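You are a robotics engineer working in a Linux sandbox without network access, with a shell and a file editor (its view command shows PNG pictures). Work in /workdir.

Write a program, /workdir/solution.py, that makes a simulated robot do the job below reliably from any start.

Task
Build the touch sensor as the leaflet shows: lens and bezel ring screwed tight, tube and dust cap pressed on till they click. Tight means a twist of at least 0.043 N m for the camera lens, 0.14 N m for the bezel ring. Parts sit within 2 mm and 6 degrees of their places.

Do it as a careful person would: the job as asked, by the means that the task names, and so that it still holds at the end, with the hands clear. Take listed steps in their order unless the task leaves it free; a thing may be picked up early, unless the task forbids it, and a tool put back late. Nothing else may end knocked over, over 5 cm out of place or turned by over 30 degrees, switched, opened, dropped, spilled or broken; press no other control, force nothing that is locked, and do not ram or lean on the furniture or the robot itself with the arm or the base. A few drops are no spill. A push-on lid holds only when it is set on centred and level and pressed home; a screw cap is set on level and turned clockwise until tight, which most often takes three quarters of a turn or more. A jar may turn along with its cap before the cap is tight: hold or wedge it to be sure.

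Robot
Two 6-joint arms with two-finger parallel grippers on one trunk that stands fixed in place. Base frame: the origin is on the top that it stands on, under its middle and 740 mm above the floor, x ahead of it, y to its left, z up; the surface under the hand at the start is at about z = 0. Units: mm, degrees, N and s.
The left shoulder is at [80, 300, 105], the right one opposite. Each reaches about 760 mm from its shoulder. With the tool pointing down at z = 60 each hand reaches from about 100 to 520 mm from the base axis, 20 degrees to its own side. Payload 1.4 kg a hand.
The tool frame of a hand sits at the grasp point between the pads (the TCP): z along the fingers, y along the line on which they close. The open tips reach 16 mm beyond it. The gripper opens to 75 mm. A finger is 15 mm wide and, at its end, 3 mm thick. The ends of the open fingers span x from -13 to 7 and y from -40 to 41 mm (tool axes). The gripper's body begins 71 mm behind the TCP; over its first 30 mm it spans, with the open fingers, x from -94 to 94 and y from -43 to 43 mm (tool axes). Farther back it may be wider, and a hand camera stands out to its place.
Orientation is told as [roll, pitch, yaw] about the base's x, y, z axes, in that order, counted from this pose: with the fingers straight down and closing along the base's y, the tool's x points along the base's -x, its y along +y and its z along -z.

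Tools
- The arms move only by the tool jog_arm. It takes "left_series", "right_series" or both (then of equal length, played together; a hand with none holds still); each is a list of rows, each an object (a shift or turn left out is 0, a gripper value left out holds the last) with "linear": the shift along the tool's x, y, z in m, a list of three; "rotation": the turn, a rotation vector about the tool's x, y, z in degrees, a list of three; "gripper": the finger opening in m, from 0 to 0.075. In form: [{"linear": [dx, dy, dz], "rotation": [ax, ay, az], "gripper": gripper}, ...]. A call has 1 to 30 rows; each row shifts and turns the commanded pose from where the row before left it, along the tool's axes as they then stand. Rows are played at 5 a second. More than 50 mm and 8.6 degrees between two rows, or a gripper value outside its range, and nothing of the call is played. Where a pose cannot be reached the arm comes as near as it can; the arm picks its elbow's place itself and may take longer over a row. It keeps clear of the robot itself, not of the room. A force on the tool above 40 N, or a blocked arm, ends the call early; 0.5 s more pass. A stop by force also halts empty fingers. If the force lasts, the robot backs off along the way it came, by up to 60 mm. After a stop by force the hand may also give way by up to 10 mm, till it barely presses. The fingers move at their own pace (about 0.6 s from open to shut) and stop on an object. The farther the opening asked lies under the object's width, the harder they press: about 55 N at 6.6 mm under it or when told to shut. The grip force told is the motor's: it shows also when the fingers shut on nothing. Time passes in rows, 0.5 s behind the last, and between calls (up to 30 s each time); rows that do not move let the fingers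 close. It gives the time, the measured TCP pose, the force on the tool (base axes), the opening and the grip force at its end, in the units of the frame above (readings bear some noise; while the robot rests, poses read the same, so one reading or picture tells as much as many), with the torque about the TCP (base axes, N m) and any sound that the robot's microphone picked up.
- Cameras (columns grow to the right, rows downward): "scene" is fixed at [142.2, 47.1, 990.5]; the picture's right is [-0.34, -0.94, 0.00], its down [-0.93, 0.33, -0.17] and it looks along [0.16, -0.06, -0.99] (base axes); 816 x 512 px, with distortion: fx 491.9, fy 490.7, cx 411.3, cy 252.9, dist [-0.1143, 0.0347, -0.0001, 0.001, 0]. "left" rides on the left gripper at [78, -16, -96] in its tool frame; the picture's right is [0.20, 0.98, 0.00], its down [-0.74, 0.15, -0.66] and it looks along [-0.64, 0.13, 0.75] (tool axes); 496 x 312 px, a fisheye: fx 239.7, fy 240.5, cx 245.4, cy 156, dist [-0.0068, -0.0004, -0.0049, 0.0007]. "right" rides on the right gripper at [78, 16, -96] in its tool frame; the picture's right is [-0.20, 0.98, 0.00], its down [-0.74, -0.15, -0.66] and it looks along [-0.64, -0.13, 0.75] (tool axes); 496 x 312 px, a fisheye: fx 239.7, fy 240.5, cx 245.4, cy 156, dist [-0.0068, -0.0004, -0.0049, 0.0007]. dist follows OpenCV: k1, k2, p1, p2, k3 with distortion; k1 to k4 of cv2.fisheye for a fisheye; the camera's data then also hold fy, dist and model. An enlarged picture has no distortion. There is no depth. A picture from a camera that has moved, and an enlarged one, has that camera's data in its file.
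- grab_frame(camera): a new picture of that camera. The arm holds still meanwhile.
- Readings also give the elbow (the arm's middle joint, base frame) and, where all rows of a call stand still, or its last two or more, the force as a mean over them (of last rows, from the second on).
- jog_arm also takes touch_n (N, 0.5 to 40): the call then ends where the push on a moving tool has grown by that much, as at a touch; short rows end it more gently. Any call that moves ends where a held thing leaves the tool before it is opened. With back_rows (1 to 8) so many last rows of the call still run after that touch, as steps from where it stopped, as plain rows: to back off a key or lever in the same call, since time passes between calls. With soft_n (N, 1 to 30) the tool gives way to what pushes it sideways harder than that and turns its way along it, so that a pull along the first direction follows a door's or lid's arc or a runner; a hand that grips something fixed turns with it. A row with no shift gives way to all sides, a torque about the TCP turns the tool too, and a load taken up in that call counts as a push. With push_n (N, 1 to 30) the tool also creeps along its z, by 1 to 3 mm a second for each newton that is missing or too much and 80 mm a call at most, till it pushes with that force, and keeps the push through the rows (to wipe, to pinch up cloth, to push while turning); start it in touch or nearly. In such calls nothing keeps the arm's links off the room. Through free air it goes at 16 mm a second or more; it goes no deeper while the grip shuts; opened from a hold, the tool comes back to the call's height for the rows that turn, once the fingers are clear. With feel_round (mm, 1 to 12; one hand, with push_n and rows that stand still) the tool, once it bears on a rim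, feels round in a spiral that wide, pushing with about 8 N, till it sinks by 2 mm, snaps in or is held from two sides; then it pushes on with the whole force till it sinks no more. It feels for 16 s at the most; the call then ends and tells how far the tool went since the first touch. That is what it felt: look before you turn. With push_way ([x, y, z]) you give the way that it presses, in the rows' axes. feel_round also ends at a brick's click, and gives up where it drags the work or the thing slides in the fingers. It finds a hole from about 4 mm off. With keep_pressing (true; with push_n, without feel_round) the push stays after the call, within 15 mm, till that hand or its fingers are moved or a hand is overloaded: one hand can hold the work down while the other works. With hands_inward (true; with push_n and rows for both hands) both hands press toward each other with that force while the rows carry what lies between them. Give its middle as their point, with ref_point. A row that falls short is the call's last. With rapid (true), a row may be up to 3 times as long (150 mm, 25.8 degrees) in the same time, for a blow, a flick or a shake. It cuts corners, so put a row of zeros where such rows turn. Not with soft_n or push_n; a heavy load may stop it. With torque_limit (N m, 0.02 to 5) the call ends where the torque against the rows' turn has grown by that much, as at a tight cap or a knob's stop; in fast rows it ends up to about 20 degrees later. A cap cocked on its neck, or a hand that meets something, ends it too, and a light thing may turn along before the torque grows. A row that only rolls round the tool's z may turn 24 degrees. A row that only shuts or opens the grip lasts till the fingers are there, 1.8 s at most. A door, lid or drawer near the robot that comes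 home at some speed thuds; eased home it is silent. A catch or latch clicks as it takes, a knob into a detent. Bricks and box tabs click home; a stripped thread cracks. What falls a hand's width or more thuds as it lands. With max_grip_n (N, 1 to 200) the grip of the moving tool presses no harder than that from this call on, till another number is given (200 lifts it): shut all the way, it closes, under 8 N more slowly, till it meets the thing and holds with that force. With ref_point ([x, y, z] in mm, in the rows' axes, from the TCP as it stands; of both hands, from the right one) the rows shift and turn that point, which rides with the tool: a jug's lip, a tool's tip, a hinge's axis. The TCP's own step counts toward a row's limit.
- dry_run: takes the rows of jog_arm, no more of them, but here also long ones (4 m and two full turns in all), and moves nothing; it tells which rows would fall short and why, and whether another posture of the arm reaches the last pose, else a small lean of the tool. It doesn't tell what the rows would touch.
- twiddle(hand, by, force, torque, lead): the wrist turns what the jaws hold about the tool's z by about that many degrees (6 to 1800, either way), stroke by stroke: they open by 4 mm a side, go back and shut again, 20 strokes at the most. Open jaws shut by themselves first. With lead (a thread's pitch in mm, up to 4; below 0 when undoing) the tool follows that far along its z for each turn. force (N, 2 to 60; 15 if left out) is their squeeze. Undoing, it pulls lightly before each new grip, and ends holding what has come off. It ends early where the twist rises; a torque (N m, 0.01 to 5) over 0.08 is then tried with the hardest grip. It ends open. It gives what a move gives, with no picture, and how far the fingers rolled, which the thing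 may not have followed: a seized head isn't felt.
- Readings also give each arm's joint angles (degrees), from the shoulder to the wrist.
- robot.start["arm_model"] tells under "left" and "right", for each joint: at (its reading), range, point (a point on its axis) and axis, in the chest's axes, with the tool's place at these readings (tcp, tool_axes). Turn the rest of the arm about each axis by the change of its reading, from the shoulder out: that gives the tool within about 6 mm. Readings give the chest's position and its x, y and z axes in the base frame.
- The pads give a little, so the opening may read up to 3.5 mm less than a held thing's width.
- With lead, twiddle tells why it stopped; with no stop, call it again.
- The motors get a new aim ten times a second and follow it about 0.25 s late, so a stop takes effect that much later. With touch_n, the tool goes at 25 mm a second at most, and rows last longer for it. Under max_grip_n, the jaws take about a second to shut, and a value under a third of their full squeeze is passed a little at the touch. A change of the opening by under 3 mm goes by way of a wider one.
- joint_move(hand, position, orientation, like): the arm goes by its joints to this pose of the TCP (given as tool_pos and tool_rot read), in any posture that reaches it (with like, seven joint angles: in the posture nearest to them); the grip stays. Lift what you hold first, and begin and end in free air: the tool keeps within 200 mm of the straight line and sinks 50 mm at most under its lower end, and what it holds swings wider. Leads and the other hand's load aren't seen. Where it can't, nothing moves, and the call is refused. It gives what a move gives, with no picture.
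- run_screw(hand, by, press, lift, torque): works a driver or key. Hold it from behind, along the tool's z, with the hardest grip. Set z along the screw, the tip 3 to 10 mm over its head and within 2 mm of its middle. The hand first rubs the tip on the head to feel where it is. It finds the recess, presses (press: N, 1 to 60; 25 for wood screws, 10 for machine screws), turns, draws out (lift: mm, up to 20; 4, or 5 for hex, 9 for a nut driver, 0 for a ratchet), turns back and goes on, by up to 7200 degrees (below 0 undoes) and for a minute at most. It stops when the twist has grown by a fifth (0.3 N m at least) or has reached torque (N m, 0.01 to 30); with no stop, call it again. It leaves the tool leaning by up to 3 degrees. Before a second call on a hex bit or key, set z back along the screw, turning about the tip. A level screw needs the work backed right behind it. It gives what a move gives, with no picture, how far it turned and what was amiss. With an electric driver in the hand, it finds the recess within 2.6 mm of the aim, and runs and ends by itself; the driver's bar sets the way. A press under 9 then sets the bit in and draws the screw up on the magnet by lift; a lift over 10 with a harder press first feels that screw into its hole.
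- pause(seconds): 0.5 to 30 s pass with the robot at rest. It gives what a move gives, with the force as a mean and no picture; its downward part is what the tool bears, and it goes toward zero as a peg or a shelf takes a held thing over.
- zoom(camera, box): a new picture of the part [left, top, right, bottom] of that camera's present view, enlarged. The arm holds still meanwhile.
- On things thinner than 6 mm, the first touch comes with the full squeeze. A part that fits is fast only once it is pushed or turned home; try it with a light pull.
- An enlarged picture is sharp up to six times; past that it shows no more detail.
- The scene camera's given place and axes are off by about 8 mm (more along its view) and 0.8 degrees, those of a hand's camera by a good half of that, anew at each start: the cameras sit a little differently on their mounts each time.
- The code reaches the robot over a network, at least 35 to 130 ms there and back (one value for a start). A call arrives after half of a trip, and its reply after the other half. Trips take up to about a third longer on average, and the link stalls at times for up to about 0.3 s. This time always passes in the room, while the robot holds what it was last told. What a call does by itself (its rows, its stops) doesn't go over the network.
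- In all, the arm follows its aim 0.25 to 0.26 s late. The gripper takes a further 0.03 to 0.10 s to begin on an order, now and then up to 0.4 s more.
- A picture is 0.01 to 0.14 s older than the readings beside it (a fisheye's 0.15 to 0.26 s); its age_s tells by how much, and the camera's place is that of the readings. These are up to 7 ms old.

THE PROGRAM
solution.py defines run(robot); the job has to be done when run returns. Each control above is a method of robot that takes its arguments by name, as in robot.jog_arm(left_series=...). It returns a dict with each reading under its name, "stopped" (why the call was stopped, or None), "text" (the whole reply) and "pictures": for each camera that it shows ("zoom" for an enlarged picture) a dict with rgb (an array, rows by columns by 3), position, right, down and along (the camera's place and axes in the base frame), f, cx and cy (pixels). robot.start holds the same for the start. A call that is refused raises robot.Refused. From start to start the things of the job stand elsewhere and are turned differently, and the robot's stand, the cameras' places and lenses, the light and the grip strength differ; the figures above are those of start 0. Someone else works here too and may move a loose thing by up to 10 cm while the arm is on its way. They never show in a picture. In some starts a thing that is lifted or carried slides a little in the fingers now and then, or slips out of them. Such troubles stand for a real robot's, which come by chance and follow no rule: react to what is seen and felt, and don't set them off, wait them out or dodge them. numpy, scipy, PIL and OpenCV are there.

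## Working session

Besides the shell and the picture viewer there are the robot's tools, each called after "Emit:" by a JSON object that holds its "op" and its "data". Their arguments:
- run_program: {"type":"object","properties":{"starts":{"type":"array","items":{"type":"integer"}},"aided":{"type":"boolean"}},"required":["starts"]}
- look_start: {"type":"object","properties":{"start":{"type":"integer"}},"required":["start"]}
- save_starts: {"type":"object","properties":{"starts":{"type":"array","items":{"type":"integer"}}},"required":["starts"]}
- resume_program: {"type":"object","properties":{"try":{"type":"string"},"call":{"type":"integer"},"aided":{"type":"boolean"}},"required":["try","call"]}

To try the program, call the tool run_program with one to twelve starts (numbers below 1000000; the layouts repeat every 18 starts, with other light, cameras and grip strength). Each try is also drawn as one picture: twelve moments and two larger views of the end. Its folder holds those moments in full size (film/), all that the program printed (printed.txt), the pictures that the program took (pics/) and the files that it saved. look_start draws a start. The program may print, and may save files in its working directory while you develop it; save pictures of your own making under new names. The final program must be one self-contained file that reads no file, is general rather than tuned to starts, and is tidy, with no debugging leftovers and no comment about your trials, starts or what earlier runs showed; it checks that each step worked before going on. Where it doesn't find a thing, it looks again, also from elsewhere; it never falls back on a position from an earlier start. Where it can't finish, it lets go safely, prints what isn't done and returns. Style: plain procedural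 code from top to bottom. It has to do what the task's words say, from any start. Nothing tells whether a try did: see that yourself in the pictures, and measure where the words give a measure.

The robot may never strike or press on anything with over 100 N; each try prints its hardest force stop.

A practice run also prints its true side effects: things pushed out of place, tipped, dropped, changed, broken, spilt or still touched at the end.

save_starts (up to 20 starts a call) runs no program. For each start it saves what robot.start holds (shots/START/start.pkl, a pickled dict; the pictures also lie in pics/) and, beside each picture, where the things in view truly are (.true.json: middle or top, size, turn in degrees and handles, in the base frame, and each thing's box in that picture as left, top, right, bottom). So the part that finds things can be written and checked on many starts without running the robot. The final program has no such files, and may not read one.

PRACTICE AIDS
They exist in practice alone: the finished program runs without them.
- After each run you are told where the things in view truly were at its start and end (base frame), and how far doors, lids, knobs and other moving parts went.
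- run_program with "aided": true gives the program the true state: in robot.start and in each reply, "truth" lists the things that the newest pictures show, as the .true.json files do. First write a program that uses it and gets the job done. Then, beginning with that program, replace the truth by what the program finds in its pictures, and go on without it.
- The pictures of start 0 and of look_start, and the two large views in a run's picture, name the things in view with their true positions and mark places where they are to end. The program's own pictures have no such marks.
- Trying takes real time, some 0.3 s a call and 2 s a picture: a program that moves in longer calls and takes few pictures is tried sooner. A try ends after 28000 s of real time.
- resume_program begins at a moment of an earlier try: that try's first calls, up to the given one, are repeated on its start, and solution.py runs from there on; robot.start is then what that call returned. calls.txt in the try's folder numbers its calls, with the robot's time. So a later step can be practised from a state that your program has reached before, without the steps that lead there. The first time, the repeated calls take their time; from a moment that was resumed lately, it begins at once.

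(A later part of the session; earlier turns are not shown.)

```bash
cd /workdir && sed -n 1290,1700p solution.py
```

```text
def search_with_hands(names):
    """Looks round with the hands' cameras. What is only glimpsed is noted too, for a closer look when it is needed."""
    glimpses = []
    for arm in bot.arms:
        for azimuth, twist in ((55, -70), (0, -70), (0, 0), (-50, 0), (-50, -70), (20, 70)):
            goal = pose_at(arm, 215, azimuth * arm.side, 125, twist * arm.side)
            if missing(names) and route(arm, goal):
                travel(arm, goal)
                for name in missing(names):
                    if locate(arm, name) is None:
                        glimpses += [(*found, name) for found in likely_places(*wide_view(arm), name, 2)]
    for merit, place, name in best_few(glimpses, len(glimpses)):
        if merit > 0.3 and name not in bot.places and not taken(place):
            bot.places[name], bot.scene_places[name] = place, None


def search(names):
    """Finds things with the scene camera, with the arms in one place and another, and at last with the hands."""
    for azimuth in (70, 5):
        if missing(names):
            for arm in bot.arms:
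                if azimuth != 70 or not arm.parked:
                    park(arm, azimuth)
                    arm.parked &= azimuth == 70
            picture = ask('grab_frame', camera='scene')['pictures']['scene']
            bot.first_scene = bot.first_scene or picture
            scan_scene(picture, missing(names))
            if azimuth == 70 and bot.fallen in missing(names) and 'foot' in bot.places:
                spot_fallen(picture, bot.fallen)
    search_with_hands(names)
    if missing(names):
        raise Trouble('not found: ' + ', '.join(missing(names)))

# ---------------------------------------------------------------- picking up and putting down

GENTLY = dict(board=20, lens=20)    # the squeeze for the delicate parts


def reach_at(height):
    """How far from its base an arm can hold its fingers straight down, with the TCP at this height."""
    return 468 - 0.25 * height - 0.005 * height ** 2


def hover_height(name):
    """The height of a part's underside as it comes over the build."""
    return max([HEIGHT['foot']] + [SEAT[part] + HEIGHT[part] for part in ORDER[:ORDER.index(name)]]) + 16


def past_mast(arm, spots):
    """A cost for how near an arm passes the robot's mast as it reaches out to these spots."""
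    ways = spots[..., :2] - arm.base[:2]
    shares = np.clip(-(ways @ arm.base[:2]) / (np.sum(ways ** 2, axis=-1) + 1), 0, 1)
    return np.maximum(0, 100 - np.linalg.norm(arm.base[:2] + shares[..., None] * ways, axis=-1)) / 2


def can_build(arm, name, spots, margin=0):
    """At which of these places of the foot an arm can put a part on."""
    distance = np.linalg.norm(spots[..., :2] - arm.base[:2], axis=-1)
    return ((distance > 180 + margin) & (distance < reach_at(hover_height(name) + TIPS[name] + 4) - margin)
            & (np.linalg.norm(spots[..., :2], axis=-1) > 120 + margin))


def hand_yaw(pose, yaw):
    """The yaw of a hand that stands over a thing, turned from it by yaw about the thing's own axis."""
    return heading(pose[:3, :3] @ along(yaw + 90)) - 90


def twist_at(arm, pose, yaw=0.0):
    return wrap(hand_yaw(pose, yaw) - heading(pose[:3, 3] - arm.base))


def opening_for(width):
    return min(75, width + 22)


def obstacles_near(name, spot):
    heights = height_map(name)
    near = (heights > 0) & (distances(spot) < 170)
    return np.c_[PLAN[near], heights[near]].astype(np.float32)


def crowding(tool, width, obstacles):
    """A cost for how near the open hand comes to obstacles."""
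    offsets = carry(tool, hand_points(opening_for(width))).astype(np.float32)[:, None] - obstacles
    offsets[..., 2] = np.maximum(offsets[..., 2], 0)
    shortfall = np.maximum(0, 18 - np.sqrt((offsets ** 2).sum(-1).min(1, initial=1e4))) ** 2
    return shortfall.max() / 30 + shortfall.mean() / 8


def new_grasp(name, arm, yaw, lean):
    """A way to take a thing: the hand is turned from it by yaw, and leans about the line on which it closes.

    Close to the arm's base, the fingers may stay short of the thing's middle.
    """
    tilt, width, tips = tilt_of(bot.places[name]), WIDTH[name], TIPS[name]
    if name == 'board' and tilt > 50:
        width, tips = 36.5 if yaw % 180 else 20, -3
    elif name == 'board':
        width, tips = width + abs(wrap(yaw, 90)) / 12, tips + abs(lean) / 16
    for part in ('tube', 'bezel'):
        if name == 'foot' and part in bot.done:
            width, tips = WIDTH[part], SEAT[part] + TIPS[part]
    return SimpleNamespace(name=name, arm=arm, yaw=yaw, lean=lean, width=width, tips=tips, level=tilt < LEVEL,
                           twist=twist_at(arm, bot.places[name], yaw), short=0)


def grasp_pose(grasp, over=None):
    """The tool round the thing, or drawn back along the fingers till it is so far over the thing's top."""
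    pose = bot.places[grasp.name]
    outward = grasp.short * along(heading(pose[:3, 3] - grasp.arm.base))
    pads = upright(carry(pose, (0, 0, grasp.tips + 4)) + outward, hand_yaw(pose, grasp.yaw))
    tool = pads @ frame(axes=turn([0, -grasp.lean, 0]) @ DOWN) @ frame((0, 0, -12 if grasp.level else -9))
    heights, lowest = carry(pose, hull(grasp.name))[:, 2], carry(tool, hand_points(grasp.width))[:, 2].min()
    if over is None:
        return raised(tool, max(0, heights.min() + 2.5 - lowest))
    return tool @ frame((0, 0, (heights.max() + over - lowest) / tool[2, 2]))


def goes_straight_on(grasp):
    """Whether a part in this grasp can be put on the foot without changing hands or grasps."""
    if grasp.name == 'foot' or not grasp.level or abs(grasp.lean) > 12 or grasp.short:
        return False
    foot = bot.places['foot']
    fits = grasp.name != 'board' or (grasp.yaw % 180 == 0 and abs(twist_at(grasp.arm, foot, grasp.yaw)) < 110)
    return fits and can_build(grasp.arm, grasp.name, foot[:3, 3])


def grasp_cost(grasp, obstacles):
    arm, pose, tool = grasp.arm, bot.places[grasp.name], grasp_pose(grasp)
    distance, skew = apart(pose[:3, 3], arm.base), tilt_of(inverse(pose) @ tool @ frame(axes=DOWN))
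    cost = (crowding(tool, grasp.width, obstacles) + skew / (8 if grasp.level else 12) + 0.6 * (grasp.twist / 90) ** 2
            + (max(0, distance - 400) / 50) ** 2 + distance / 500 + past_mast(arm, pose[:3, 3]) + 0.3 * arm.parked)
    if grasp.name == 'board':
        cost += abs(wrap(grasp.yaw, 90)) / 10
    if grasp.name != 'foot':
        cost += 6 * (not goes_straight_on(grasp)) + apart(bot.places['foot'][:3, 3], arm.base) / 200
    return cost + 4 * sum(tried.arm is arm and abs(tried.twist - grasp.twist) < 20 and tried.lean == grasp.lean
                          for tried in bot.failed_grasps)


def grasps(name, arms):
    """All ways to take a thing, the best first. One that has fallen over is taken so that it can be set upright."""
    pose, options = bot.places[name], []
    for arm in arms:
        if LEVEL < tilt_of(pose) < 180 - LEVEL:
            yaws = (0, 180) if abs(pose[2, 1]) < abs(pose[2, 0]) else (90, 270)
        elif name == 'board':
            yaws = range(0, 360, 18) if tilt_of(pose) < LEVEL else (90, 270)
        else:
            yaws = np.arange(-105, 106, 15) - twist_at(arm, pose)
        leans = (-42, -33, -24, -12, 0, 12, 24) + (33, 42) * int(tilt_of(pose) > LEVEL)
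        options += [new_grasp(name, arm, yaw, lean) for yaw in yaws for lean in leans
                    if apart(pose[:3, 3], arm.base) < 620 and abs(twist_at(arm, pose, yaw)) < 115]
    options = [grasp for grasp in options if body_height(grasp_pose(grasp)) > 5]
    obstacles = obstacles_near(name, pose[:3, 3])
    return sorted(options, key=lambda grasp: grasp_cost(grasp, obstacles))


def feasible(grasp, margin):
    """Whether the hand could take the thing so, were it by this margin nearer to the arm's base or farther off."""
    arm, tool = grasp.arm, grasp_pose(grasp)
    outward = margin * along(heading(tool[:3, 3] - arm.base))
    return in_reach(arm, frame(outward) @ raised(tool, 5)) and attainable(arm, frame(-outward) @ raised(tool, -margin))


def go_over(name, arms):
    """Brings an open hand over a thing, ready for the best grasp that it can get to."""
    options = grasps(name, arms)
    for margin, short in ((7, 0), (4, 4), (3, 9), (0, 0), (0, 10), (0, 25)):
        for grasp in options:
            grasp.short = short
            arm, tool, above = grasp.arm, grasp_pose(grasp), grasp_pose(grasp, over=45)
            if not in_reach(arm, tool):
                continue
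            make_way_for(arm)
            opening = 75 if margin > 4 else opening_for(grasp.width)
            if abs(grip_width(arm) - opening) > 4:
                set_fingers(arm, opening)
            above[2, 3] = max(above[2, 3], safe_heights(arm, [above])[0])
            path = feasible(grasp, margin) and route(arm, above, [grasp_pose(grasp, over=10), tool])
            if path:
                travel(arm, above, path)
                return grasp
    bot.ruled_out.append(bot.places.pop(name)[:3, 3])
    raise Trouble(f'no hand can get to the {name}')


def note_held(arm, tool, pose):
    """Keeps where a thing sits in the fingers. A round one is counted as having the hand's yaw."""
    arm.held = inverse(tool) @ pose
    if arm.holding not in MARKS:
        arm.held = arm.held @ upright((0, 0, 0), heading(arm.held[1, :3]) - 90)


def measure_held(arm, screens=()):
    name, shape = arm.holding, shape_of(arm.holding)
    view = hand_view(arm, (tool_pose(arm) @ arm.held)[:3, 3], RADIUS[name] + 18 + 0.3 * HEIGHT[name])
    for span, yaws in ((4, [0]), (12, range(-40, 41, 10) if name == 'board' else [0])):
        guesses = [view.tool @ arm.held @ upright((0, 0, 0), yaw) for yaw in yaws]
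        pose, agreement = fit([view], shape, guesses, span, span, span, view.screens + list(screens))
        if agreement > AGREES:
            note_held(arm, view.tool, pose)
            return view
    raise Trouble(f'the {name} does not sit well in the fingers')


def get_set_over(name, arms):
    """Follows a thing with a hand till the hand stands over it, ready for a grasp."""
    for looks in range(5):
        grasp = go_over(name, arms)
        believed, pose = bot.places[name], locate(grasp.arm, name)
        if pose is None:
            bot.failed_grasps.append(grasp)
            del bot.places[name]
            raise Trouble(f'the {name} is not where it was')
        step = gap_between(tool_pose(grasp.arm), grasp_pose(grasp, over=45))
        in_line = np.hypot(*step[:2]) < 18 and abs(step[5]) < 15
        as_thought = pose[:3, 2] @ believed[:3, 2] > 0.95 and grasp.level == (tilt_of(pose) < LEVEL)
        if in_line and as_thought and grasp.short <= (10 if looks else 0) and feasible(grasp, 0 if looks else 4):
            return grasp
    raise Trouble(f'the hand does not get over the {name}')


def pick_up(name, arms):
    """Takes a thing and gives the grasp."""
    grasp = get_set_over(name, arms)
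    arm = grasp.arm
    bot.failed_grasps.append(grasp)
    if opening_for(grasp.width) < 75:
        set_fingers(arm, opening_for(grasp.width))
    glide(arm, grasp_pose(grasp, over=10))
    look_again(arm, name, 8)
    bot.touched = name
    glide(arm, raised(grasp_pose(grasp), 2), pace=10)
    pose = look_again(arm, name, 5)
    settle(arm, grasp_pose(grasp), (0, 0, 14), 1.0, vertical=1.3, angular=1.2, tries=6)
    if np.linalg.norm(gap_between(tool_pose(arm), grasp_pose(grasp))[:3]) > 5:
        raise Trouble(f'the fingers do not get round the {name}')
    set_fingers(arm, 0, GENTLY.get(name, 200))
    if not grips(arm, grasp.width):
        raise Trouble(f'the fingers missed the {name}')
    arm.holding, arm.width = name, grasp.width
    note_held(arm, tool_pose(arm), pose)
    bot.failed_grasps.pop()
    bot.scene_places[name] = None
    del bot.places[name]
    glide(arm, raised(tool_pose(arm), 32 if name == 'foot' else 20))
    measure_held(arm)
    return grasp


def let_go(arm):
    """Opens the fingers and lifts them clear of the thing. Gives the thing's pose."""
    relax(arm, 2)
    tool, name, arm.holding = tool_pose(arm), arm.holding, None
    set_fingers(arm, opening_for(arm.width), squeeze=200)
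    rise = carry(tool @ arm.held, hull(name))[:, 2].max() + 14 - carry(tool, (0, 0, 16))[2]
    glide(arm, raised(tool_pose(arm), rise), pace=10)
    return tool @ arm.held


def set_down_pose(arm):
    """The tool's pose, closing along y, that stands the held thing on the origin as upright as the hand can lean."""
    wanted = upright((0, 0, 0), 90 - heading(inverse(arm.held)[:3, 1])) @ inverse(arm.held)
    lean = np.degrees(np.arctan2(wanted[0, 2], -wanted[2, 2]))
    for most in range(57, 29, -3):
        tool = frame(axes=turn([0, lean - np.clip(lean, -most, most), 0])) @ wanted
        lowest = carry(tool, np.vstack([carry(arm.held, hull(arm.holding)), hand_points(arm.width)]))[:, 2].min()
        if body_height(tool) > lowest + 3:
            break
    return frame(-np.r_[middle_of(arm.holding, tool @ arm.held)[:2], lowest]) @ tool


def put_down(arm, spot, taker=None):
    """Stands the held thing on a spot, turned so that it is easy to take again. Tells whether it got there."""
    name, options, over_origin = arm.holding, [], set_down_pose(arm)
    obstacles, tilt = obstacles_near(name, spot), tilt_of(over_origin @ arm.held)
    for twist in range(-105, 106, 15):
        tool = upright((*spot[:2], 0), heading(spot[:2] - arm.base[:2]) + twist) @ over_origin
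        cost = crowding(tool, arm.width, obstacles) + (abs(abs(twist) - 90) / 20 if tilt > 15 else abs(twist) / 100)
        if name == 'board' and taker and tilt < 50:
            places = tool @ arm.held, bot.places['foot']
            twists = np.abs([[twist_at(taker, place, yaw) for place in places] for yaw in (0, 180)])
            cost += (twists.sum(1) / 100 + np.maximum(0, twists.max(1) - 90) / 2).min()
        options.append((-cost, tool))
    for _, tool in best_few(options, len(options)):
        above = raised(tool, 35 if name == 'foot' else 22)
        path = in_reach(arm, raised(tool, 10)) and route(arm, above, [tool])
        if path:
            travel(arm, above, path)
            for depth in (4, 9, 14):
                glide(arm, raised(tool, -depth), pace=6)
                if tool_pose(arm)[2, 3] > tool[2, 3] - depth + 3:
                    break
            if tilt_of(tool @ frame(axes=DOWN)) > 30:
                bot.fallen, bot.lost_at, bot.ruled_out = name, spot, []
            pose = let_go(arm)
            bot.places[name] = upright((*middle_of(name, pose)[:2], 0), heading(pose[:3, 0]) * (name in MARKS))
            return True
    return False


def room_map(without):
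    """For each place on the table, how far it is to the nearest obstacle."""
    return cv2.distanceTransform((height_map(without) == 0).astype(np.uint8), cv2.DIST_L2, 5) * 2 * CELL


def awkwardness(arm):
    distance = distances(arm.base)
    return (np.maximum(0, distance - 370) / 12 + np.maximum(0, 220 - distance) / 8 + 1e3 * (distance > 440)
            + past_mast(arm, PLAN))


def set_aside(arm):
    """Puts the held thing on a free spot, where the arm that is nearest to the foot can take it."""
    name, foot = arm.holding, bot.places.get('foot')
    taker = None if foot is None else min(bot.arms, key=lambda other: apart(foot[:3, 3], other.base))
    leaning = tilt_of(arm.held @ frame(axes=DOWN)) > 30
    room, wanted = room_map(name), 130 if leaning else RADIUS[name] + 45
    cost = (np.maximum(0, wanted - room) / 4 + 1e4 * (room < RADIUS[name] + 6) + awkwardness(arm)
            + awkwardness(arm if leaning else taker or arm) + distances(tool_pose(arm)[:3, 3]) / 150)
    for _ in range(5):
        spot = PLAN[np.unravel_index(cost.argmin(), cost.shape)]
        if put_down(arm, spot, taker):
            return
        cost[distances(spot) < 50] = np.inf
    raise Trouble(f'the {name} cannot be put down')


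def handovers(spots, margin):
    """The number of parts that would have to change hands, with the foot at these places."""
    count = 0
    for name in ORDER[len(bot.done):]:
        builders = [can_build(arm, name, spots, margin) for arm in bot.arms]
        takers = [name not in bot.places or apart(bot.places[name][:3, 3], arm.base) < 455 for arm in bot.arms]
        direct = (builders[0] & takers[0]) | (builders[1] & takers[1])
        count = count + np.where(direct, 0, np.where(builders[0] | builders[1], 1, 20))
    return count


def better_foot_spot():
    """A place for the foot that is worth moving it to, and the arm to move it; or None."""
    here = bot.places['foot'][:3, 3]
    arm, room = min(bot.arms, key=lambda other: apart(here, other.base)), room_map('foot')
    cost = (handovers(PLAN, 22) + 3 + distances(here) / 150 + np.maximum(0, 84 - room) / 8
            + 1e3 * (room < 66) + awkwardness(arm))
    best = np.unravel_index(cost.argmin(), cost.shape)
    return (PLAN[best], arm) if cost[best] < handovers(here, 0) else None


def bring_foot_in_reach():
    move = better_foot_spot()
    if move:
        spot, arm = move
        pick_up('foot', [arm])
        if not put_down(arm, spot):
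            set_aside(arm)


# ---------------------------------------------------------------- putting a part on

# Heights at which a part is lined up anew, before it goes down over something.
STOPS = dict(tube=(29,), bezel=(88,))
# How the aim is shifted, along and across the camera's view, from try to try.
SHIFTS = ((0, 0), (0, 0), (1.2, 0), (-1.2, 0), (0, 1.2), (0, -1.2))


def over_foot(arm, height, yaw, shift=(0, 0)):
    """The tool's pose that has the held part on the foot's axis, at this height and yaw."""
    return bot.places['foot'] @ upright((0, 0, height), yaw) @ frame((*shift, 0)) @ inverse(arm.held)


def held_place(arm):
    """Where the held part is in the foot's frame."""
    return (inverse(bot.places['foot']) @ tool_pose(arm) @ arm.held)[:3, 3]


def come_over_foot(arm):
    """Brings the held part over the foot. Gives the yaw at which it is to go on."""
    name = arm.holding
    for _ in range(4):
        search(['foot'])
        foot = bot.places['foot']
        yaws = [0] if name == 'board' else np.array([0, 30, -30, 60, -60, 90, -90]) - twist_at(arm, foot)
        for yaw in yaws:
            above, seated = over_foot(arm, hover_height(name), yaw), over_foot(arm, SEAT[name], yaw)
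            path = in_reach(arm, raised(above, -18), seated) and route(arm, above, [seated])
            if path:
                break
        else:
            raise Trouble(f'the {arm.hand} hand cannot put the {name} on')
        travel(arm, above, path)
        if locate(arm, 'foot') is None:
            del bot.places['foot']
        elif np.hypot(*held_place(arm)[:2]) < 15 and abs(gap_between(foot, bot.places['foot'])[5]) < 12:
            return yaw
    raise Trouble('the foot is not found under the hand')


def gauge(arm):
    """Measures the held part and the foot under it. Tells whether the foot is still there."""
    shape, foot = shape_of('foot'), bot.places['foot']
    close = measure_held(arm, [(shape, foot)])
    wide = view_of(arm, 'foot', foot, 5)
    found, agreement = fit([wide, close], shape, [levelled(foot)], 5, 5, 0.4, wide.screens + held_screen(arm, wide))
    if agreement > AGREES - 0.04:
        bot.places['foot'] = found
    return agreement > AGREES - 0.04
```

```bash
cd /workdir && sed -n 1700,2050p solution.py
```

```text
def shoulder_way(arm):
    """How the held part moves with a degree of the shoulder alone."""
    tool, rates = true_chain(arm, joints(arm))
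    return rates_at(rates, tool[:3, :3] @ arm.held[:3, 3])[:3, 1]


def line_up(arm, height, yaw, shift, slack):
    """Holds the part so that the shoulder alone will take it to the foot's axis at this height, 4 mm lower."""
    def goal():
        way = shoulder_way(arm)
        return frame(way / way[2] * 4) @ over_foot(arm, height, yaw, shift)

    regain_step(arm)
    glide(arm, raised(goal(), 2), pace=8)
    for round_ in range(3):
        if not gauge(arm):
            return False
        miss = np.hypot(*gap_between(tool_pose(arm) @ arm.held, goal() @ arm.held)[:2])
        if miss > 1.4 * slack or round_ == 0:
            settle(arm, goal(), arm.held[:3, 3], slack, vertical=1.3, angular=0.7, tries=10)
        if miss < 2.5 * slack and round_ > 0 or slack > 0.9:
            break
    return True


def sink(arm, height):
    """Lowers the part to a height, or till it bears. The other joints stay stuck, so the part cannot stray."""
    step = 1 / abs(shoulder_way(arm)[2])
    aim = joints(arm) + SAG
    aim[1] += FRICTION[1] + 1.5 * step
    for _ in range(12):
        aim[1] += 1.5 * step
        follow(arm, [aim.copy()])
        if held_place(arm)[2] < height or (aim - SAG - joints(arm))[1] > FRICTION[1] + 4 * step:
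            break


def press(arm, yaw, shift, force):
    """Presses the part down, rocking the wrist a little against friction. Gives the height that it comes to."""
    aim = bearing(arm, postures(arm, [over_foot(arm, held_place(arm)[2], yaw, shift)])[0], force)
    aim[1] += FRICTION[1]
    rocking = [aim + 0.9 * np.r_[0, 0, 0, along(angle)] for angle in range(0, 480, 60)]
    follow(arm, list(np.linspace(arm.aim, aim, 3)[1:]) + rocking + [aim])
    return held_place(arm)[2]


def slide_home(arm, yaw, shift):
    """Lets a part in as far as it goes without force. Tells whether it went."""
    name = arm.holding
    rest = THREADS.get(name, SEAT[name])
    entered = ENTRY[name] - min(3, 0.55 * (ENTRY[name] - rest))
    sink(arm, entered - 0.5)
    for force in (2, 4, 7, 10):
        if entered < held_place(arm)[2] < (ENTRY[name] - 1.3 if force > 4 else np.inf):
            press(arm, yaw, shift, force)
    if held_place(arm)[2] > ENTRY[name] - 2:
        return False
    if held_place(arm)[2] > rest + 3:
        glide(arm, over_foot(arm, rest, yaw), pace=3, rest=0)
    return any(press(arm, yaw, (0, 0), force) < rest + (2 if force < 7 else 3) for force in (2, 4, 7))


def snap_home(arm, yaw, shift):
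    """Presses a part on till it clicks. Tells whether it did."""
    name, bot.sounds = arm.holding, ''
    sink(arm, ENTRY[name] - 3)
    for force in (3, 6, 10, 14, 18, 22, 26, 30):
        height = press(arm, yaw, shift, force)
        if 'snap' in bot.sounds or 'click' in bot.sounds:
            press(arm, yaw, (0, 0), force)
            return True
        if force >= 6 and height > ENTRY[name] + 2.5:
            break
    return False


def insert(arm):
    """Puts the held part in its place on the foot and lets go."""
    name, yaw = arm.holding, None
    for shift in SHIFTS:
        if yaw is None:
            yaw = come_over_foot(arm)
            if not all(line_up(arm, height - 4, yaw, (0, 0), 1.0) for height in STOPS.get(name, ())):
                yaw = None
                continue
        if not line_up(arm, ENTRY[name] - 0.5, yaw, shift, 0.45 if name == 'board' else 0.65):
            yaw = None
        elif (snap_home if name in SNAPS else slide_home)(arm, yaw, shift):
            if name in SNAPS:
                relax(arm, 4)
            bot.seats[name], bot.turned, bot.in_doubt = THREADS.get(name, SEAT[name]), 0, name not in SNAPS
            let_go(arm)
            return
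        else:
            relax(arm, 3)
            glide(arm, raised(tool_pose(arm), ENTRY[name] + 5 - held_place(arm)[2]), pace=4)
    raise Trouble(f'the {name} does not go on')


def turning_pose(arm, name, twist, rise=0):
    """The tool round a part on the build, along its axis."""
    foot = bot.places['foot']
    return foot @ upright((0, 0, SEAT[name] + TIPS[name] + 17.5 + rise), twist - twist_at(arm, foot)) @ frame(axes=DOWN)


def clear_of(name):
    """How far the fingers rise from their grip on a part to be clear of it."""
    return HEIGHT[name] - TIPS[name] + 14


def visit_foot(name):
    """Brings an empty hand over the part that is on the build. Gives its arm."""
    for _ in range(4):
        search(['foot'])
        foot = bot.places['foot']
        arm = min(bot.arms, key=lambda other: abs(apart(foot[:3, 3], other.base) - 270) + 30 * other.parked)
        set_fingers(arm, 75, squeeze=200)
        goals = (turning_pose(arm, name, twist, clear_of(name) + 8) for twist in (0, 45, -45, 90, -90))
        travel(arm, next((goal for goal in goals if route(arm, goal)), turning_pose(arm, name, 0, clear_of(name))))
        if locate(arm, 'foot') is None:
            del bot.places['foot']
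        elif apart(foot[:3, 3], bot.places['foot'][:3, 3]) < 15:
            return arm
    raise Trouble('the foot is not found under the hand')


def find_foot_under(arm):
    """Measures the whole build under the hand afresh."""
    view = view_of(arm, 'foot', bot.places['foot'], 12)
    pose = recognise(view, 'foot', levelled(bot.places['foot']), 12, 6, 0.7, 24, AGREES - 0.04)
    if pose is None:
        raise Trouble('the foot is no longer where it was seen')
    bot.places['foot'] = pose
    return view


def looks_seated(arm, name):
    """Whether the camera shows a part straight and at its height on the build."""
    find_foot_under(arm)
    foot, beneath = bot.places['foot'], {part: seat for part, seat in bot.seats.items() if part != name}
    seat = foot @ frame((0, 0, bot.seats[name]))
    view = view_of(arm, name, seat, 14)
    screens = view.screens + [(stack_shape(beneath), foot)]
    pose, agreement = fit([view], SHAPES[name], [raised(seat, 2)], 4, 5, 3, screens)
    offset, eye = inverse(seat) @ pose, carry(inverse(seat), view.pose[:3, 3])
    # A single view tells the distance poorly, so the part may slide a little along the line of sight toward the axis.
    place = offset[:3, 3] - eye * np.clip(offset[:2, 3] @ eye[:2] / (eye[:2] @ eye[:2]), 0, 2 / np.linalg.norm(eye))
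    return agreement > AGREES and np.hypot(*place[:2]) < 2.5 and place[2] < 2.2 and tilt_of(offset) < 5


def inspect(arm, name):
    """Looks at a part that was let go on the build, in doubt from a second side. Tells whether it sits right."""
    if grip_width(arm) < 70:
        set_fingers(arm, 75)
    if looks_seated(arm, name):
        return True
    twist = stance(arm, tool_pose(arm))[3]
    roll_to(arm, name, twist - np.copysign(55, twist), clear_of(name) + 8)
    return looks_seated(arm, name)


# ---------------------------------------------------------------- screwing

# The twist that counts as tight (N m), the push while turning, and the squeeze, at which the pads slip before
# the thread can come to harm.
TIGHT, PUSH, SQUEEZE = dict(lens=0.10, bezel=0.21), dict(lens=1.5, bezel=5), dict(lens=21, bezel=24)
THREAD_TURN = 1090      # about how far both threads turn till they are home


def roll_to(arm, name, twist, rise=0):
    """Swings the open hand round a part."""
    start = stance(arm, tool_pose(arm))[3]
    twists = start + (twist - start) * eased(int(abs(twist - start) / 5.2) + 3)
    follow(arm, with_lead(arm, postures(arm, [turning_pose(arm, name, side, rise) for side in twists])), rest=1)


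def stroke_ends(arm, name):
    """The twists between which the hand can swing round a part."""
    for ends in ((105, -105), (60, -105), (105, -60), (60, -60), (20, -80), (80, -20), (30, -30)):
        twists = np.r_[np.linspace(stance(arm, tool_pose(arm))[3], ends[0], 10), np.linspace(ends[0], ends[1] - 8, 15)]
        poses = [turning_pose(arm, name, twist) for twist in twists]
        if in_reach(arm, *poses) and not rehearse(arm, postures(arm, poses)):
            return ends
    raise Trouble(f'there is no room to turn the {name}')


def turn_on(arm, name, angle, level):
    """Turns the gripped part clockwise. Gives the twist that it takes.

    The hand goes on from wherever it has yielded to, but is brought back down where it has crept above a level.
    """
    here = tool_pose(arm)
    spin = np.r_[0, 0, min(0, level - here[2, 3]), -angle * bot.places['foot'][:3, 2]]
    shares = np.linspace(0, 1, int(angle / 7) + 2)[1:]
    follow(arm, with_lead(arm, postures(arm, [nudged(here, spin * share) for share in shares]), PUSH[name]))
    bot.turned += angle
    bot.seats[name] = np.interp(bot.turned, (0, THREAD_TURN), (THREADS[name], SEAT[name]))
    return bot.reply[arm.hand + '_torque'][2]


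def stroke(arm, name, angle):
    """Turns the gripped part by up to this angle, and no farther once the pads slide. Tells whether it got tight."""
    pieces, level = round(angle / 20), tool_pose(arm)[2, 3]
    for _ in range(pieces):
        if all(turn_on(arm, name, piece, level) > TIGHT[name] for piece in (angle / pieces, 8)):
            return True
        here = tool_pose(arm)
        if apart(here[:3, 3], turning_pose(arm, name, stance(arm, here)[3])[:3, 3]) > 6 or here[2, 3] > level + 3:
            break
    return False


def screw(arm, name):
    """Turns a part clockwise, stroke by stroke, till it is tight."""
    regain_step(arm)
    first, last = stroke_ends(arm, name)
    arm.anchors.append(None)
    for twist in (last, (first + last) / 2, first):
        roll_to(arm, name, twist, clear_of(name))
        take_note(arm, 'foot', find_foot_under(arm), bot.places['foot'])
    set_fingers(arm, opening_for(WIDTH[name]))
    glide(arm, turning_pose(arm, name, first), pace=10)
    tight = False
    for _ in range(int(1.6 * THREAD_TURN / (first - last))):
        find_foot_under(arm)
        settle(arm, turning_pose(arm, name, first), (0, 0, 12), 1.0, vertical=1.5, angular=0.7, tries=6)
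        set_fingers(arm, 0, SQUEEZE[name])
        if not grips(arm, WIDTH[name]):
            bot.in_doubt = True
            raise Trouble(f'the fingers missed the {name}')
        tight = stroke(arm, name, first - last)
        relax(arm)
        set_fingers(arm, opening_for(WIDTH[name]), squeeze=200)
        if tight:
            break
        roll_to(arm, name, first)
    glide(arm, raised(tool_pose(arm), clear_of(name)), pace=10)
    if not tight:
        raise Trouble(f'the {name} does not get tight')
    bot.seats[name] = SEAT[name]
    if bot.turned < 0.85 * THREAD_TURN and not inspect(arm, name):
        raise Trouble(f'the {name} jams before it is home')


# ---------------------------------------------------------------- the job

PATIENCE = 1200     # seconds for one part


def free_hands():
    """After a mishap: stands a held thing on the table, or opens the fingers and lifts them clear."""
    for arm in bot.arms:
        if arm.holding and grips(arm, arm.width):
            set_aside(arm)
        elif arm.holding or not arm.parked:
            if arm.holding:
                bot.lost_at, bot.ruled_out, arm.holding = tool_pose(arm)[:3, 3], [], None
            set_fingers(arm, min(75, grip_width(arm) + 14), squeeze=200)
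            relax(arm)
            here = tool_pose(arm)
            with suppress(Trouble):
                glide(arm, raised(here, max(0, safe_heights(arm, [here])[0] - here[2, 3])), pace=12)


def add_part(name):
    """Brings one part from wherever it lies to its place. Tells whether it is there, or was only handed on."""
    if name in bot.seats:
        arm = visit_foot(name)
    else:
        search(['foot', name])
        bring_foot_in_reach()
        bot.lost_at = bot.places[name][:3, 3]
        grasp = pick_up(name, bot.arms)
        arm = grasp.arm
        if not goes_straight_on(grasp):
            set_aside(arm)
            return False
        insert(arm)
    if bot.in_doubt and not inspect(arm, name):
        bot.places[name] = bot.places['foot'] @ frame((0, 0, bot.seats.pop(name)))
        raise Trouble(f'the {name} does not sit right')
    bot.in_doubt = False
    if name in THREADS:
        screw(arm, name)
    return True


def keep_trying(name):
    """Works on a part till it is in its place, or till there is no more hope. Tells whether it is."""
    bot.failed_grasps, bot.touched, bot.fallen, bot.ruled_out = [], None, None, []
    bot.deadline, mishaps, tidy = clock() + PATIENCE, 0, True
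    for _ in range(16):
        try:
            if not tidy:
                free_hands()
            tidy = True
            if add_part(name):
                return True
        except (Trouble, bot.robot.Refused) as trouble:
            print(f'{name}: {trouble}')
            mishaps, tidy = mishaps + 1, False
            if bot.touched == name or mishaps > 1:
                bot.fallen = name
        if clock() > bot.deadline:
            break
    return False


def get_ready():
    align_scene(bot.robot.start['pictures']['scene'])
    scan_scene(bot.robot.start['pictures']['scene'], [])
    for arm in bot.arms:
        regain_step(arm)
        path = route(arm, pose_at(arm, 210, 0, 125))
        if path:
            follow(arm, with_lead(arm, path), rest=2)
        find_mount(arm)
    search(['foot'] + ORDER)


def wind_up():
    """Leaves nothing in the hands, and takes them out of the way."""
    for _ in range(3):
        bot.deadline = clock() + PATIENCE / 6
        try:
            free_hands()
            make_way_for()
            return
        except (Trouble, bot.robot.Refused) as trouble:
            print(trouble)


def run(robot):
    bot.robot, bot.reply, bot.sounds = robot, robot.start, ''
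    bot.arms = [new_arm(hand, robot.start) for hand in HANDS]
    bot.places, bot.scene_places, bot.seats, bot.done = {}, {}, {}, []
    bot.mat, bot.first_scene, bot.scene_shift = np.zeros(PLAN.shape[:2], bool), None, np.zeros(2)
    bot.fallen, bot.lost_at, bot.deadline = None, np.zeros(3), clock() + PATIENCE
    try:
        get_ready()
    except (Trouble, robot.Refused) as trouble:
        print(trouble)
    for name in ORDER:
        if not keep_trying(name):
            break
        bot.done.append(name)
    wind_up()
    left = ORDER[len(bot.done):]
    print('Not done: ' + ', '.join(left) if left else 'The touch sensor is built.')
```

```bash
cd /workdir; cat zs.py; grep -n -i "turn_on\|twist" runs/029_start2042/out.txt | head -5; ls runs/030_start3001/pics | tail -8; cmp solution.py runs/030_start3001/solution.py && echo same
```

```text
import sys,glob,re,numpy as np
np.set_printoptions(precision=1,suppress=True,linewidth=200)
for f in sorted(glob.glob(f'runs/{sys.argv[1]}_start*/out.txt')):
    part=None;D={}
    for l in open(f):
        if '=====' in l: part=l.split()[2]
        m=re.match(r'\d+ turn (\S+) (\S+) (\S+) \[(.*?)\] \[(.*?)\]',l)
        if m: D.setdefault(part,[]).append([float(m[2])]+list(map(float,m[4].split()))+list(map(float,m[5].split(','))))
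    s=f.split('/')[1]
    for p,d in D.items():
        d=np.array(d);s+=f" | {p} n{len(d)} z {d[:,3].min():.1f}..{d[:,3].max():.1f} xy {np.hypot(d[:,1],d[:,2]).max():.1f} tilt {np.hypot(d[:,4],d[:,5]).max():.1f} fz {d[:,9].mean():.1f} T {d[-2,0]:.2f},{d[-1,0]:.2f} mx {d[:-3,0].max():.2f}"
    print(s)
31:24 grasp board right cost 2.43 twist 26.94 lean 0 margin 7 0 rows 30  | 213,-154 z0 y-108 t0 F 159,16 y-4
38:46 grasp board right cost 3.63 twist 26.70 lean -12 margin 7 0 rows 4  | 224,-89 z0 y-105 t0 F 159,16 y-4
43:59 grasp board left cost 8.18 twist -40.16 lean 0 margin 7 0 rows 39  | 224,-89 z0 y-105 t0 F 159,16 y-4
71:116 grasp lens left cost 2.23 twist 15.00 lean 0 margin 7 0 rows 13  | 294,34 z0 y-107 t0 F 159,16 y-4
175:338 grasp tube left cost 1.79 twist 30.00 lean 0 margin 7 0 rows 16  | 145,239 z0 y-74 t0 F 159,16 y-4
759_zoom.json
759_zoom.png
760_zoom.json
760_zoom.png
764_zoom.json
764_zoom.png
765_zoom.json
765_zoom.png
same
```

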